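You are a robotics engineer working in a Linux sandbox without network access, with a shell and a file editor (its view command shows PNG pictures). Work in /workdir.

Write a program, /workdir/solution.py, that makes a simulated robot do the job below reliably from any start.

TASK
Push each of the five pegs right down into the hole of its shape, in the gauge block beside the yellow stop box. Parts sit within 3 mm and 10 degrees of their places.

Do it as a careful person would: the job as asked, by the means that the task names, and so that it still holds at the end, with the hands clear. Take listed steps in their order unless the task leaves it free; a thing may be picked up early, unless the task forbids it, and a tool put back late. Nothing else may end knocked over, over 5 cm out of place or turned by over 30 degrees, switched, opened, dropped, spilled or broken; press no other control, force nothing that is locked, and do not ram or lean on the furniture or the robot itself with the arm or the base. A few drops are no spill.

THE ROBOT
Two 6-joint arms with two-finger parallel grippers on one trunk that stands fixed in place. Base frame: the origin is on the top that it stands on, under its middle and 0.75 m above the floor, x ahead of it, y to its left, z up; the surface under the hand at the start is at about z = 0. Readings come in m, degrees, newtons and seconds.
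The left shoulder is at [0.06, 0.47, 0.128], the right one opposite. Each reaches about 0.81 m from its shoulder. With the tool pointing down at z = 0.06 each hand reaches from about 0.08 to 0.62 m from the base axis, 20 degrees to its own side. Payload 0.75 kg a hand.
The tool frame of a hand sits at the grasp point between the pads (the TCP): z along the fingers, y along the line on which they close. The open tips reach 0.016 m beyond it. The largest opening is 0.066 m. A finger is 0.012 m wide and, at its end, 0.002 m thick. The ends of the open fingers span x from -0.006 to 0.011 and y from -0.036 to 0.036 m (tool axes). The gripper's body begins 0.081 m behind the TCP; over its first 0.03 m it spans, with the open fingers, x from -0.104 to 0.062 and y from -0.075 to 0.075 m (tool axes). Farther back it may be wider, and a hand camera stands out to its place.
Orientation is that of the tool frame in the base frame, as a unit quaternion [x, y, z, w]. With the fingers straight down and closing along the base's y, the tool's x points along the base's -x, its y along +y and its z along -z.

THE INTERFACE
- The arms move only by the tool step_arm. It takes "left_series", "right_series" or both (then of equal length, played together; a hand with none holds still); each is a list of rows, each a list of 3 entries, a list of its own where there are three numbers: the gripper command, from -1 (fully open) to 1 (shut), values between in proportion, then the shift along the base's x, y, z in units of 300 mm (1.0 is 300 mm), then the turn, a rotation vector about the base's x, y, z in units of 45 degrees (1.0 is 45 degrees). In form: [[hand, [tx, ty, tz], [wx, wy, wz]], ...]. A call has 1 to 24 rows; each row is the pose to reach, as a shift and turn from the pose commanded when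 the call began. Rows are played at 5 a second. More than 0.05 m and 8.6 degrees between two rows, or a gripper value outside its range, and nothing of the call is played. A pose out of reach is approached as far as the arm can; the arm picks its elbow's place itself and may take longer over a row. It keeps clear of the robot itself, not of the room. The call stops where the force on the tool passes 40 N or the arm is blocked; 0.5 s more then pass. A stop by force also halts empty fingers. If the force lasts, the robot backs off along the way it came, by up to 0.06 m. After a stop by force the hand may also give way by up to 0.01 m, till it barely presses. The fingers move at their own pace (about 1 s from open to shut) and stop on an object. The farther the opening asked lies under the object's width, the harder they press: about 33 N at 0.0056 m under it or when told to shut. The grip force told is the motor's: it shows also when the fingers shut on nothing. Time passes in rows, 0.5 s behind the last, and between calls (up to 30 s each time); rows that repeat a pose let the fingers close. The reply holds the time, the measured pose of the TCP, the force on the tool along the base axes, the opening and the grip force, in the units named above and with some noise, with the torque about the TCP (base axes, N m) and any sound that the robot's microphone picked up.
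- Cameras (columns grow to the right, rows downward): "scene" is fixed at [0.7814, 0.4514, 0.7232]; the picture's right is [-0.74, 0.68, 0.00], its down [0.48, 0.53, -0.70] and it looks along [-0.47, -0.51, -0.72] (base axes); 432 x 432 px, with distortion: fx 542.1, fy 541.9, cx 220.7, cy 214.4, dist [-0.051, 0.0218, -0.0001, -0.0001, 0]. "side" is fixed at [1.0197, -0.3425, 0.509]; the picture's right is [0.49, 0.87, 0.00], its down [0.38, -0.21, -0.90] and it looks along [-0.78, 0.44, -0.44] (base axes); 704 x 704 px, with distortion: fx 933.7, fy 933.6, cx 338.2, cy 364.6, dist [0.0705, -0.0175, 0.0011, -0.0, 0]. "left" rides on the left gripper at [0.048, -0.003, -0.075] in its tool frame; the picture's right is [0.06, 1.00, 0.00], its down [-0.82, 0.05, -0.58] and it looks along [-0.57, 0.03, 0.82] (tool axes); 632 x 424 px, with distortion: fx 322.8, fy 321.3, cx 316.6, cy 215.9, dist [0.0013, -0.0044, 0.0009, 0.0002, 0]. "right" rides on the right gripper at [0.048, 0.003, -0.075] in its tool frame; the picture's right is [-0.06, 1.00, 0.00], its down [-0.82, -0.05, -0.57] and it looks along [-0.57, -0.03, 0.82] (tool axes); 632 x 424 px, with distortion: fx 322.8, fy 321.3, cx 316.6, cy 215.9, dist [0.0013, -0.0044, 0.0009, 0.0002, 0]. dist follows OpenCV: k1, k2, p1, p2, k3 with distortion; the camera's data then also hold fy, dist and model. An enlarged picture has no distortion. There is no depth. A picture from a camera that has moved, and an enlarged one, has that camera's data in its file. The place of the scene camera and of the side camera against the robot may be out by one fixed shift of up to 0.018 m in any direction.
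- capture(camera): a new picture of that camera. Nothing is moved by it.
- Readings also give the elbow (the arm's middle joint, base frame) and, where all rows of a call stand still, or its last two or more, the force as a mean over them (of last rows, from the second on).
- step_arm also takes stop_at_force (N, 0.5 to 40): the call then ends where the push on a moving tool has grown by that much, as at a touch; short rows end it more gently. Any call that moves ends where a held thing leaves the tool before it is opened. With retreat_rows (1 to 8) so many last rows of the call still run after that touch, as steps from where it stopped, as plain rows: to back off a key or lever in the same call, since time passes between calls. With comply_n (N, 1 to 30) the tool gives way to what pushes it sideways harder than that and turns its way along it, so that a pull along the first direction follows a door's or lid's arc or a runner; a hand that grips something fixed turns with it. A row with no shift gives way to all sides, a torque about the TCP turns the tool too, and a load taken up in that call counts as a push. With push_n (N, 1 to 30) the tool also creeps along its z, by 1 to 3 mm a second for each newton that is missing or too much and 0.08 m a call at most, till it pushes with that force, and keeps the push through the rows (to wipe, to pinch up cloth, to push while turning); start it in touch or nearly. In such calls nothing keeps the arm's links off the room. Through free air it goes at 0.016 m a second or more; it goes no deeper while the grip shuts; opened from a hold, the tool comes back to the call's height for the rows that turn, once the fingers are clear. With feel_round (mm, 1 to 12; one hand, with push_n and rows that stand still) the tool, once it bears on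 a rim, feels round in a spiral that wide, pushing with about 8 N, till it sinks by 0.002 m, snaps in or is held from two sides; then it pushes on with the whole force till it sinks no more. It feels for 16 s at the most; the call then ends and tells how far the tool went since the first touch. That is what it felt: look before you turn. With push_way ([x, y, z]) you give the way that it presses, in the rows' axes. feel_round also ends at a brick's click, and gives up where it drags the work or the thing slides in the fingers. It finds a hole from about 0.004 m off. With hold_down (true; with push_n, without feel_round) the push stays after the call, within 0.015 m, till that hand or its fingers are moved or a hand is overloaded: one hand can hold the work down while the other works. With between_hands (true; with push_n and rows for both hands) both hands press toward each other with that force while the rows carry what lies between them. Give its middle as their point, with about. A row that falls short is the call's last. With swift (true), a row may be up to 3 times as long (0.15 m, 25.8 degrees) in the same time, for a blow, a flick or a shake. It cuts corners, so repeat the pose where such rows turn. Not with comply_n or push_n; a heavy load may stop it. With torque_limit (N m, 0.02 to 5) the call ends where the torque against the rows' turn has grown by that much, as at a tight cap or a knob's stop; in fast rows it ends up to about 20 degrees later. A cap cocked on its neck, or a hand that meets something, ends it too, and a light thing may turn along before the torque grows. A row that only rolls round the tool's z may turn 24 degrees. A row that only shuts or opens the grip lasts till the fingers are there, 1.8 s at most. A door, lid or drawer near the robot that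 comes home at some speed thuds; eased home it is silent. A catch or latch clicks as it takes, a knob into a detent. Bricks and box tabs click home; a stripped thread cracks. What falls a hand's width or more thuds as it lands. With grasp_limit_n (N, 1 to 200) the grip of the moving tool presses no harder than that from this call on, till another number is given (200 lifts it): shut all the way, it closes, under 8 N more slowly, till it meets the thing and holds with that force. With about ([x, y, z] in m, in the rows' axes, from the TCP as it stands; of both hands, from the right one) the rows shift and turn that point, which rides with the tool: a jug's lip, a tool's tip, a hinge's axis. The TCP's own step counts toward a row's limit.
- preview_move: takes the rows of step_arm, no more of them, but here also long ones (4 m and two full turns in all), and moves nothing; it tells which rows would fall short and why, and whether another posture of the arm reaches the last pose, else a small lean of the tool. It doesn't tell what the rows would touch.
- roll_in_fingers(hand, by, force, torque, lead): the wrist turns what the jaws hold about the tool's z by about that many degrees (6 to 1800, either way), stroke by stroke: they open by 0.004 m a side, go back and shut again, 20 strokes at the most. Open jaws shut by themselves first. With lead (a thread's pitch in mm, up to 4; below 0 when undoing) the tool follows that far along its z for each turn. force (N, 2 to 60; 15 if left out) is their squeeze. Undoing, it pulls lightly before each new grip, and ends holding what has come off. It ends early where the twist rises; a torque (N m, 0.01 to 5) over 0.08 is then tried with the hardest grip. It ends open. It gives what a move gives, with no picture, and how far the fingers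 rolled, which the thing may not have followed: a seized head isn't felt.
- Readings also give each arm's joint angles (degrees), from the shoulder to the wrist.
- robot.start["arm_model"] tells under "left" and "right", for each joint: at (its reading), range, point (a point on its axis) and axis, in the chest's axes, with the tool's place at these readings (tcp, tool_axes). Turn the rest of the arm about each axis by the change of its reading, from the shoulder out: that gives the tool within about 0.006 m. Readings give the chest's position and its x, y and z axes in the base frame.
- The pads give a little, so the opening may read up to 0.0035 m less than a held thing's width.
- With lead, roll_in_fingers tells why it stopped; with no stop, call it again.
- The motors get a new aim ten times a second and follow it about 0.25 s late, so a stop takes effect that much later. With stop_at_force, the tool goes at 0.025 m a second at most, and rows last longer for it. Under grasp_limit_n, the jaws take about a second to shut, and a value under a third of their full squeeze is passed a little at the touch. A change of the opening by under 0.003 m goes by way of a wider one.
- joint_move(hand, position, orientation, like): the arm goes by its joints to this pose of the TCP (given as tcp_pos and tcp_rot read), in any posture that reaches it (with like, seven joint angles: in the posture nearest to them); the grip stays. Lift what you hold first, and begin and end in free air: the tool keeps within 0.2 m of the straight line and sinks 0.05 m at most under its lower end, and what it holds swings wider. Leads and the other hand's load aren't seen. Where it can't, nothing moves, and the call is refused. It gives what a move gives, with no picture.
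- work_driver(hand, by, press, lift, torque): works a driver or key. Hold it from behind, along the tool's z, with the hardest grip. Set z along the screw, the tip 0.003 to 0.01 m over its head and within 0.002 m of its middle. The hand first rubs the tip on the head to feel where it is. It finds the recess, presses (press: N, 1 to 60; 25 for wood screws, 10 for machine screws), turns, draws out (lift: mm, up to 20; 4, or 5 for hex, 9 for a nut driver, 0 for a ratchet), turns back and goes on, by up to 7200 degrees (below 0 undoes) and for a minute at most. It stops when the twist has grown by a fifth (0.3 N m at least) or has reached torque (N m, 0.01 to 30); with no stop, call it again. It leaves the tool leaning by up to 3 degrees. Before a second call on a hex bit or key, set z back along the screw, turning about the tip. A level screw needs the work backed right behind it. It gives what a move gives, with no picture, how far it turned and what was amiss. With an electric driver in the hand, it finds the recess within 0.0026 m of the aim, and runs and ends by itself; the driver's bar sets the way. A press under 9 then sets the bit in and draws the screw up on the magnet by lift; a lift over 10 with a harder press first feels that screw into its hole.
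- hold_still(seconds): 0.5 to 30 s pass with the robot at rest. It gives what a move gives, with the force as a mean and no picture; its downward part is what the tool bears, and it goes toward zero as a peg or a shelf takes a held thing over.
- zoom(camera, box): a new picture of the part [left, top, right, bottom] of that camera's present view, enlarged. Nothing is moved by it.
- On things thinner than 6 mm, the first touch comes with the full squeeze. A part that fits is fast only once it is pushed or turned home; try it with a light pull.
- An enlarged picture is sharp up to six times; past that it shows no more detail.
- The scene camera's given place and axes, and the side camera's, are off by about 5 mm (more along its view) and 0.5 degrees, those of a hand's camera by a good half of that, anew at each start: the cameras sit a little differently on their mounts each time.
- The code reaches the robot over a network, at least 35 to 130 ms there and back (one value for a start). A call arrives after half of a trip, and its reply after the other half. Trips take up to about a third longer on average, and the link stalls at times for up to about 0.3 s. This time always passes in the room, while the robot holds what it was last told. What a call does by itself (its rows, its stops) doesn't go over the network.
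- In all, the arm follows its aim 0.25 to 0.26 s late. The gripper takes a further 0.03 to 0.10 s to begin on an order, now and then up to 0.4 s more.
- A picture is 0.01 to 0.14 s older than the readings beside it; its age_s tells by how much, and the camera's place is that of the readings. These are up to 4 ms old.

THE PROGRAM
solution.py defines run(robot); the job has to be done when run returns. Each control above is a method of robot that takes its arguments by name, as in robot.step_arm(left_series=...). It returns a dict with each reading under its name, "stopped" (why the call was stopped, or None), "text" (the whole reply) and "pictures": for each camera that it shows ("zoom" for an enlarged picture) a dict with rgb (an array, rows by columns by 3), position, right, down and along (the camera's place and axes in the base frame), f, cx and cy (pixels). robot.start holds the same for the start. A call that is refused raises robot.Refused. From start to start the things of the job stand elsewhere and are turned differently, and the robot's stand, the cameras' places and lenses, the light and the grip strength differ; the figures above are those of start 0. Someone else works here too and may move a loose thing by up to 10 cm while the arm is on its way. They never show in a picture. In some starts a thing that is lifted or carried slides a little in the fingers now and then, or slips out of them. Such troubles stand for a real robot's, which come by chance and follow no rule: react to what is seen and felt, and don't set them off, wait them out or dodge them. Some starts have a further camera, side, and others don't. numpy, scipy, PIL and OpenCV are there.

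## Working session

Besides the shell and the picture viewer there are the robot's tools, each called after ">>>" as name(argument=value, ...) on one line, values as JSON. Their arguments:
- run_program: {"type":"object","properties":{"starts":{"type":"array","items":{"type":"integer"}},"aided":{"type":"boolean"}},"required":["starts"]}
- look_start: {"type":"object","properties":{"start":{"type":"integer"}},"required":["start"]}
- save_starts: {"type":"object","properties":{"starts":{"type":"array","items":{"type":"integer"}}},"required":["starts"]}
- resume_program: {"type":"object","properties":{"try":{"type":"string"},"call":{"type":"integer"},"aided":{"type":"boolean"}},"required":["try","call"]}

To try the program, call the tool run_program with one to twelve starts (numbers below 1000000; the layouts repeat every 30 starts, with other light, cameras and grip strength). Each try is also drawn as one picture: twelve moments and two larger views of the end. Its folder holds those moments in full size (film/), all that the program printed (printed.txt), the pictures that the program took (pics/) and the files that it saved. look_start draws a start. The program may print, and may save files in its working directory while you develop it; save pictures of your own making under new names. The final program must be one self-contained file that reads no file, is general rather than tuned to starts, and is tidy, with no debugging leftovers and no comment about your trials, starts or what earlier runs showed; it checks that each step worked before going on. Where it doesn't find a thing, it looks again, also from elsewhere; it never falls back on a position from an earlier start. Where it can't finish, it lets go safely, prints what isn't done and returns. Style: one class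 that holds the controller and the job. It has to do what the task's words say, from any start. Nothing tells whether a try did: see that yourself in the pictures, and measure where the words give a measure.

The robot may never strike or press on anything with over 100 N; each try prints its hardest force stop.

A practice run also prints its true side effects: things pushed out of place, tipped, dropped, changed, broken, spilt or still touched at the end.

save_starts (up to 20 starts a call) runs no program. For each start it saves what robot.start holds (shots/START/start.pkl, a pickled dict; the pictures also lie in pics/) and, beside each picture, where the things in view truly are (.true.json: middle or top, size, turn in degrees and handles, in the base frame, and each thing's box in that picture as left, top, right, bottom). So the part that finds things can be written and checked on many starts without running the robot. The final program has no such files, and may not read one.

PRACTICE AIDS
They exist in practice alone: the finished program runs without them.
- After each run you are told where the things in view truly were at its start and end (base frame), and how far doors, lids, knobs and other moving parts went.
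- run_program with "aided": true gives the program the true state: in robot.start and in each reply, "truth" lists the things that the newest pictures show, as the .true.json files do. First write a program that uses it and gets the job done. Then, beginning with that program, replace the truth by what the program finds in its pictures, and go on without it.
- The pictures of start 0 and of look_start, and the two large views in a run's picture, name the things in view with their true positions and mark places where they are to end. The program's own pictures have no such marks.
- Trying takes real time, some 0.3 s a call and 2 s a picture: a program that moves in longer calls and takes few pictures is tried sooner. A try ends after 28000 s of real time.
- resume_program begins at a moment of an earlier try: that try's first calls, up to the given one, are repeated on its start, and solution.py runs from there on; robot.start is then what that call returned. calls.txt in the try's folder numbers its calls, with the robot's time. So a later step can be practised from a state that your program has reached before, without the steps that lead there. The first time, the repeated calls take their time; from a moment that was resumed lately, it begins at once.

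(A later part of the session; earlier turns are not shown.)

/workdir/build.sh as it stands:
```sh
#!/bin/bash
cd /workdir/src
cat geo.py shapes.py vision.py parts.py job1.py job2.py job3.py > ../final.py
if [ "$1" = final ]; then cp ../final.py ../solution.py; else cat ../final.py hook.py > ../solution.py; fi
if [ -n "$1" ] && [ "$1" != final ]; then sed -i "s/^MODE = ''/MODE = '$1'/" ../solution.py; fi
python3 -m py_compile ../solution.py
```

>>> run_program(starts=[3378,3409,3443,3475])

```text
start 3378: the program ran to its end; ended at 500 s after 310 calls; force stops 0; side effects: none; picture: runs/022_start3378/film.png
truly, at the start (base frame, m): gauge block middle [0.47, 0.165, 0.044], turned 98.0 degrees; triangular peg middle [0.227, -0.034, 0.028], turned 35.0 degrees; square peg middle [0.232, 0.088, 0.028], turned 5.0 degrees; hexagonal peg middle [0.221, -0.14, 0.028], turned -62.0 degrees; half-round peg middle [0.28, 0.0, 0.032], turned -90.0 degrees; flat peg middle [0.28, -0.05, 0.032], turned -90.0 degrees; yellow box stop release knob middle [0.423, 0.35, 0.124], turned to -0.0 degrees (shut 0.0, open 40.0); yellow stop box middle [0.423, 0.357, 0.073], turned -88.0 degrees; peg rack middle [0.28, -0.05, 0.007], turned -90.0 degrees; black practice cube middle [0.281, 0.335, 0.018], turned -89.0 degrees; green practice cube middle [0.243, 0.297, 0.018], turned -88.0 degrees; blue practice cube middle [0.243, 0.335, 0.018], turned -90.0 degrees; yellow practice cube middle [0.281, 0.373, 0.018], turned -91.0 degrees; cube tray middle [0.262, 0.335, 0.008], turned -90.0 degrees; hex key middle [0.245, 0.19, 0.003], turned -86.0 degrees; red practice cube middle [0.243, 0.373, 0.018], turned -92.0 degrees
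truly, at the end (base frame, m): gauge block middle [0.47, 0.165, 0.044], turned 98.0 degrees; triangular peg middle [0.479, 0.077, 0.066], turned 18.0 degrees; square peg middle [0.477, 0.122, 0.066], turned 43.0 degrees; hexagonal peg middle [0.471, 0.165, 0.066], turned -3.0 degrees; half-round peg middle [0.464, 0.209, 0.066], turned 169.0 degrees; flat peg middle [0.458, 0.252, 0.066], turned 43.0 degrees; yellow box stop release knob middle [0.423, 0.35, 0.124], turned to -0.0 degrees (shut 0.0, open 40.0); thumb screw middle [0.275, 0.484, 0.015], turned -90.0 degrees; thumb screw middle [0.275, 0.52, 0.015], turned -90.0 degrees; thumb screw middle [0.275, 0.448, 0.015], turned -90.0 degrees; yellow practice cube middle [0.281, 0.373, 0.018], turned -91.0 degrees; red practice cube middle [0.243, 0.373, 0.018], turned -92.0 degrees; yellow stop box middle [0.423, 0.357, 0.073], turned -88.0 degrees; black practice cube middle [0.281, 0.335, 0.018], turned -89.0 degrees; blue practice cube middle [0.243, 0.335, 0.018], turned -90.0 degrees; cube tray middle [0.262, 0.335, 0.008], turned -90.0 degrees
truly, parts that move: yellow box stop release knob turns from 0 (shut) to 40 (open) degrees: -0 at the start, -0 to -0 on the way, -0 at the end; yellow box stop button slides from 0 (shut) to 5 (open) mm: -0 at the start, -0 to -0 on the way, -0 at the end; laptop enter key slides from 0 (shut) to 1 (open) mm: -0 at the start, -0 to -0 on the way, -0 at the end
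FAKE block left [-17.4  31.    0.    0.    0.    8.4]
The gauge block has been moved.
calibrated left False [477. 164.] error [0. 0. 0. 0. 0. 0.]
calibrated right True [477. 164.] error [ 3.6 -2.  -1.9  0.5 -0.8  1.1]
calibrated left True [477. 164.] error [ 6.5 -0.2  0.4 -1.5  0.7 -3.6]
All five pegs are right down.
depths [17.4, 18.3, 18.0, 17.1, 17.9] calls 310 clock 493.2

start 3409: the program ran to its end; ended at 522 s after 330 calls; force stops 0; side effects: none; picture: runs/022_start3409/film.png
truly, at the start (base frame, m): gauge block middle [0.463, 0.136, 0.044], turned -23.0 degrees; triangular peg middle [0.28, -0.096, 0.032], turned -90.0 degrees; square peg middle [0.237, 0.096, 0.028], turned 97.0 degrees; hexagonal peg middle [0.218, -0.2, 0.028], turned -125.0 degrees; half-round peg middle [0.222, -0.016, 0.028], turned 175.0 degrees; flat peg middle [0.28, -0.05, 0.032], turned -90.0 degrees; peg rack middle [0.28, -0.05, 0.007], turned -90.0 degrees; yellow box stop release knob middle [0.431, 0.318, 0.124], turned to -0.0 degrees (shut 0.0, open 40.0); yellow box stop button middle [0.431, 0.318, 0.112], slid to -0.0 (shut 0.0, open 0.005); yellow stop box middle [0.431, 0.325, 0.073], turned -92.0 degrees; hex key middle [0.245, 0.19, 0.003], turned -86.0 degrees; black practice cube middle [0.281, 0.335, 0.018], turned -89.0 degrees; green practice cube middle [0.243, 0.297, 0.018], turned -88.0 degrees; blue practice cube middle [0.243, 0.335, 0.018], turned -90.0 degrees; yellow practice cube middle [0.281, 0.373, 0.018], turned -91.0 degrees; red practice cube middle [0.243, 0.373, 0.018], turned -92.0 degrees
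truly, at the end (base frame, m): gauge block middle [0.463, 0.136, 0.044], turned -23.0 degrees; triangular peg middle [0.383, 0.174, 0.066], turned -102.0 degrees; square peg middle [0.423, 0.153, 0.066], turned 102.0 degrees; hexagonal peg middle [0.464, 0.136, 0.066], turned -63.0 degrees; half-round peg middle [0.504, 0.119, 0.066], turned 48.0 degrees; flat peg middle [0.545, 0.102, 0.066], turned -78.0 degrees; thumb screw middle [0.275, 0.484, 0.015], turned -90.0 degrees; thumb screw middle [0.275, 0.52, 0.015], turned -90.0 degrees; thumb screw middle [0.275, 0.448, 0.015], turned -90.0 degrees; yellow practice cube middle [0.281, 0.373, 0.018], turned -91.0 degrees; red practice cube middle [0.243, 0.373, 0.018], turned -92.0 degrees; yellow box stop release knob middle [0.431, 0.318, 0.124], turned to -0.0 degrees (shut 0.0, open 40.0); yellow box stop button middle [0.431, 0.318, 0.112], slid to -0.0 (shut 0.0, open 0.005); black practice cube middle [0.281, 0.335, 0.018], turned -89.0 degrees; blue practice cube middle [0.243, 0.335, 0.018], turned -90.0 degrees; cube tray middle [0.262, 0.335, 0.008], turned -90.0 degrees
truly, parts that move: yellow box stop release knob turns from 0 (shut) to 40 (open) degrees: -0 at the start, -0 to -0 on the way, -0 at the end; yellow box stop button slides from 0 (shut) to 5 (open) mm: -0 at the start, -0 to -0 on the way, -0 at the end; turntable power switch turns from 0 (shut) to 60 (open) degrees: 0 at the start, 0 to 0 on the way, 0 at the end; laptop lid turns from 0 (shut) to 113 (open) degrees: 113.1 at the start, 113.1 to 113.1 on the way, 113.1 at the end; turntable disc turns from 0 (shut) to 360 (open) degrees: 0 at the start, 0 to 0 on the way, 0 at the end; turntable mode switch turns from 0 (shut) to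 60 (open) degrees: 0 at the start, 0 to 0 on the way, 0 at the end; turntable speed switch turns from 0 (shut) to 60 (open) degrees: 0 at the start, 0 to 0 on the way, 0 at the end; laptop enter key slides from 0 (shut) to 1 (open) mm: -0 at the start, -0 to -0 on the way, -0 at the end
FAKE block left [44.6 -9.7  0.   0.   0.  -5. ]
The gauge block has been moved.
calibrated left False [467. 145.] error [0. 0. 0. 0. 0. 0.]
calibrated right True [467. 145.] error [ 7.7  3.  -1.3 -0.7  0.6  3.5]
calibrated left True [467. 145.] error [ 1.3  6.1 -1.3 -1.5  0.7 -1.1]
All five pegs are right down.
depths [17.8, 17.9, 18.3, 18.3, 18.1] calls 330 clock 514.2

start 3443: the program ran to its end; ended at 593 s after 350 calls; force stops 0; side effects: none; picture: runs/022_start3443/film.png
truly, at the start (base frame, m): gauge block middle [0.571, 0.076, 0.044], turned 91.0 degrees; triangular peg middle [0.222, -0.182, 0.028], turned 56.0 degrees; square peg middle [0.316, 0.049, 0.028], turned 90.0 degrees; hexagonal peg middle [0.321, -0.193, 0.028], turned 63.0 degrees; half-round peg middle [0.225, -0.088, 0.028], turned 171.0 degrees; flat peg middle [0.28, -0.05, 0.032], turned -90.0 degrees; peg rack middle [0.28, -0.05, 0.007], turned -90.0 degrees; hex key middle [0.245, 0.19, 0.003], turned -86.0 degrees; yellow box stop release knob middle [0.449, 0.349, 0.124], turned to -0.0 degrees (shut 0.0, open 40.0); green practice cube middle [0.243, 0.297, 0.018], turned -88.0 degrees; yellow stop box middle [0.449, 0.356, 0.073], turned -91.0 degrees; black practice cube middle [0.281, 0.335, 0.018], turned -89.0 degrees; blue practice cube middle [0.243, 0.335, 0.018], turned -90.0 degrees; cube tray middle [0.262, 0.335, 0.008], turned -90.0 degrees; yellow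 practice cube middle [0.281, 0.373, 0.018], turned -91.0 degrees; fixture plate middle [0.616, 0.138, 0.036], turned -91.0 degrees
truly, at the end (base frame, m): gauge block middle [0.571, 0.076, 0.044], turned 91.0 degrees; triangular peg middle [0.576, -0.015, 0.066], turned 131.0 degrees; square peg middle [0.572, 0.033, 0.066], turned 36.0 degrees; hexagonal peg middle [0.571, 0.076, 0.066], turned 52.0 degrees; half-round peg middle [0.57, 0.12, 0.066], turned 162.0 degrees; flat peg middle [0.569, 0.164, 0.066], turned -143.0 degrees; thumb screw middle [0.275, 0.52, 0.015], turned -90.0 degrees; thumb screw middle [0.275, 0.484, 0.015], turned -90.0 degrees; thumb screw middle [0.275, 0.448, 0.015], turned -90.0 degrees; yellow box stop release knob middle [0.449, 0.349, 0.124], turned to -0.0 degrees (shut 0.0, open 40.0); yellow practice cube middle [0.281, 0.373, 0.018], turned -91.0 degrees; red practice cube middle [0.243, 0.373, 0.018], turned -92.0 degrees; black practice cube middle [0.281, 0.335, 0.018], turned -89.0 degrees; blue practice cube middle [0.243, 0.335, 0.018], turned -90.0 degrees; yellow stop box middle [0.449, 0.356, 0.073], turned -91.0 degrees; cube tray middle [0.262, 0.335, 0.008], turned -90.0 degrees
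truly, parts that move: yellow box stop release knob turns from 0 (shut) to 40 (open) degrees: -0 at the start, -0 to -0 on the way, -0 at the end; yellow box stop button slides from 0 (shut) to 5 (open) mm: -0 at the start, -0 to -0 on the way, -0 at the end; laptop lid turns from 0 (shut) to 113 (open) degrees: 113.1 at the start, 113.1 to 113.1 on the way, 113.1 at the end; turntable disc turns from 0 (shut) to 360 (open) degrees: 0 at the start, 0 to 0 on the way, 0 at the end; laptop enter key slides from 0 (shut) to 1 (open) mm: -0 at the start, -0 to -0 on the way, -0 at the end; mouse wheel turns from 0 (shut) to 360 (open) degrees: -0 at the start, -0 to -0 on the way, -0 at the end; laptop power key slides from 0 (shut) to 1 (open) mm: -0 at the start, -0 to -0 on the way, -0 at the end
calibrated left True [595.  60.] error [24.6 -7.3  1.1  2.3 -0.6 -0.9]
FAKE block right [21.1 49.4  0.   0.   0.  -7.2]
The gauge block has been moved.
calibrated right False [595.  60.] error [0. 0. 0. 0. 0. 0.]
calibrated right True [595.  60.] error [  8.4 -11.5  -1.    0.6  -0.1  -0.8]
All five pegs are right down.
depths [17.6, 17.7, 18.1, 18.2, 18.3] calls 350 clock 586.0

start 3475: the program ran to its end; ended at 616 s after 352 calls; force stops 0; side effects: none; picture: runs/022_start3475/film.png
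truly, at the start (base frame, m): gauge block middle [0.535, 0.044, 0.044], turned 118.0 degrees; triangular peg middle [0.215, -0.138, 0.028], turned -99.0 degrees; square peg middle [0.235, -0.048, 0.028], turned -96.0 degrees; hexagonal peg middle [0.223, -0.203, 0.028], turned -141.0 degrees; half-round peg middle [0.326, -0.075, 0.028], turned 39.0 degrees; flat peg middle [0.28, -0.05, 0.032], turned -90.0 degrees; yellow box stop release knob middle [0.449, 0.309, 0.124], turned to -0.0 degrees (shut 0.0, open 40.0); peg rack middle [0.28, -0.05, 0.007], turned -90.0 degrees; yellow box stop button middle [0.449, 0.309, 0.112], slid to -0.0 (shut 0.0, open 0.005); hex key middle [0.245, 0.19, 0.003], turned -86.0 degrees; yellow stop box middle [0.448, 0.316, 0.073], turned -85.0 degrees; green practice cube middle [0.243, 0.297, 0.018], turned -88.0 degrees; black practice cube middle [0.281, 0.335, 0.018], turned -89.0 degrees; blue practice cube middle [0.243, 0.335, 0.018], turned -90.0 degrees; cube tray middle [0.262, 0.335, 0.008], turned -90.0 degrees; yellow practice cube middle [0.281, 0.373, 0.018], turned -91.0 degrees
truly, at the end (base frame, m): gauge block middle [0.535, 0.044, 0.044], turned 118.0 degrees; triangular peg middle [0.581, -0.034, 0.066], turned 158.0 degrees; square peg middle [0.557, 0.006, 0.066], turned -27.0 degrees; hexagonal peg middle [0.535, 0.044, 0.066], turned -103.0 degrees; half-round peg middle [0.515, 0.083, 0.066], turned -171.0 degrees; flat peg middle [0.494, 0.121, 0.066], turned -116.0 degrees; thumb screw middle [0.275, 0.484, 0.015], turned -90.0 degrees; thumb screw middle [0.275, 0.52, 0.015], turned -90.0 degrees; thumb screw middle [0.275, 0.448, 0.015], turned -90.0 degrees; yellow practice cube middle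 [0.281, 0.373, 0.018], turned -91.0 degrees; red practice cube middle [0.243, 0.373, 0.018], turned -92.0 degrees; yellow box stop release knob middle [0.449, 0.309, 0.124], turned to -0.0 degrees (shut 0.0, open 40.0); black practice cube middle [0.281, 0.335, 0.018], turned -89.0 degrees; blue practice cube middle [0.243, 0.335, 0.018], turned -90.0 degrees; yellow box stop button middle [0.449, 0.309, 0.112], slid to -0.0 (shut 0.0, open 0.005); cube tray middle [0.262, 0.335, 0.008], turned -90.0 degrees
truly, parts that move: yellow box stop release knob turns from 0 (shut) to 40 (open) degrees: -0 at the start, -0 to -0 on the way, -0 at the end; yellow box stop button slides from 0 (shut) to 5 (open) mm: -0 at the start, -0 to -0 on the way, -0 at the end; turntable power switch turns from 0 (shut) to 60 (open) degrees: 0 at the start, 0 to 0 on the way, 0 at the end; turntable disc turns from 0 (shut) to 360 (open) degrees: 0 at the start, 0 to 0 on the way, 0 at the end; turntable mode switch turns from 0 (shut) to 60 (open) degrees: 0 at the start, 0 to 0 on the way, 0 at the end; laptop enter key slides from 0 (shut) to 1 (open) mm: -0 at the start, -0 to -0 on the way, -0 at the end; mouse wheel turns from 0 (shut) to 360 (open) degrees: -0 at the start, -0 to -0 on the way, -0 at the end; turntable speed switch turns from 0 (shut) to 60 (open) degrees: 0 at the start, 0 to 0 on the way, 0 at the end
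FAKE block left [30.7 46.4  0.   0.   0.  -5.1]
The gauge block has been moved.
calibrated left False [535.  44.] error [0. 0. 0. 0. 0. 0.]
calibrated right True [535.  44.] error [-2.2  2.5  0.1  1.3  0.  -3.8]
calibrated left True [535.  44.] error [-1.   0.4 -0.7  1.6 -0.3  2.8]
All five pegs are right down.
depths [17.3, 17.8, 18.2, 18.6, 17.9] calls 352 clock 609.8
```

```bash
cd /workdir && ./build.sh final && rm -rf src_v6 && cp -r src src_v6 && md5sum solution.py && wc -l solution.py && awk 'length>120' solution.py | wc -l && grep -c -E "open\(|pickle|truth|MODE" solution.py
```

```text
8109f1c3fe0c4e3ea8df1dfc6292c8b0  solution.py
1610 solution.py
0
0
```

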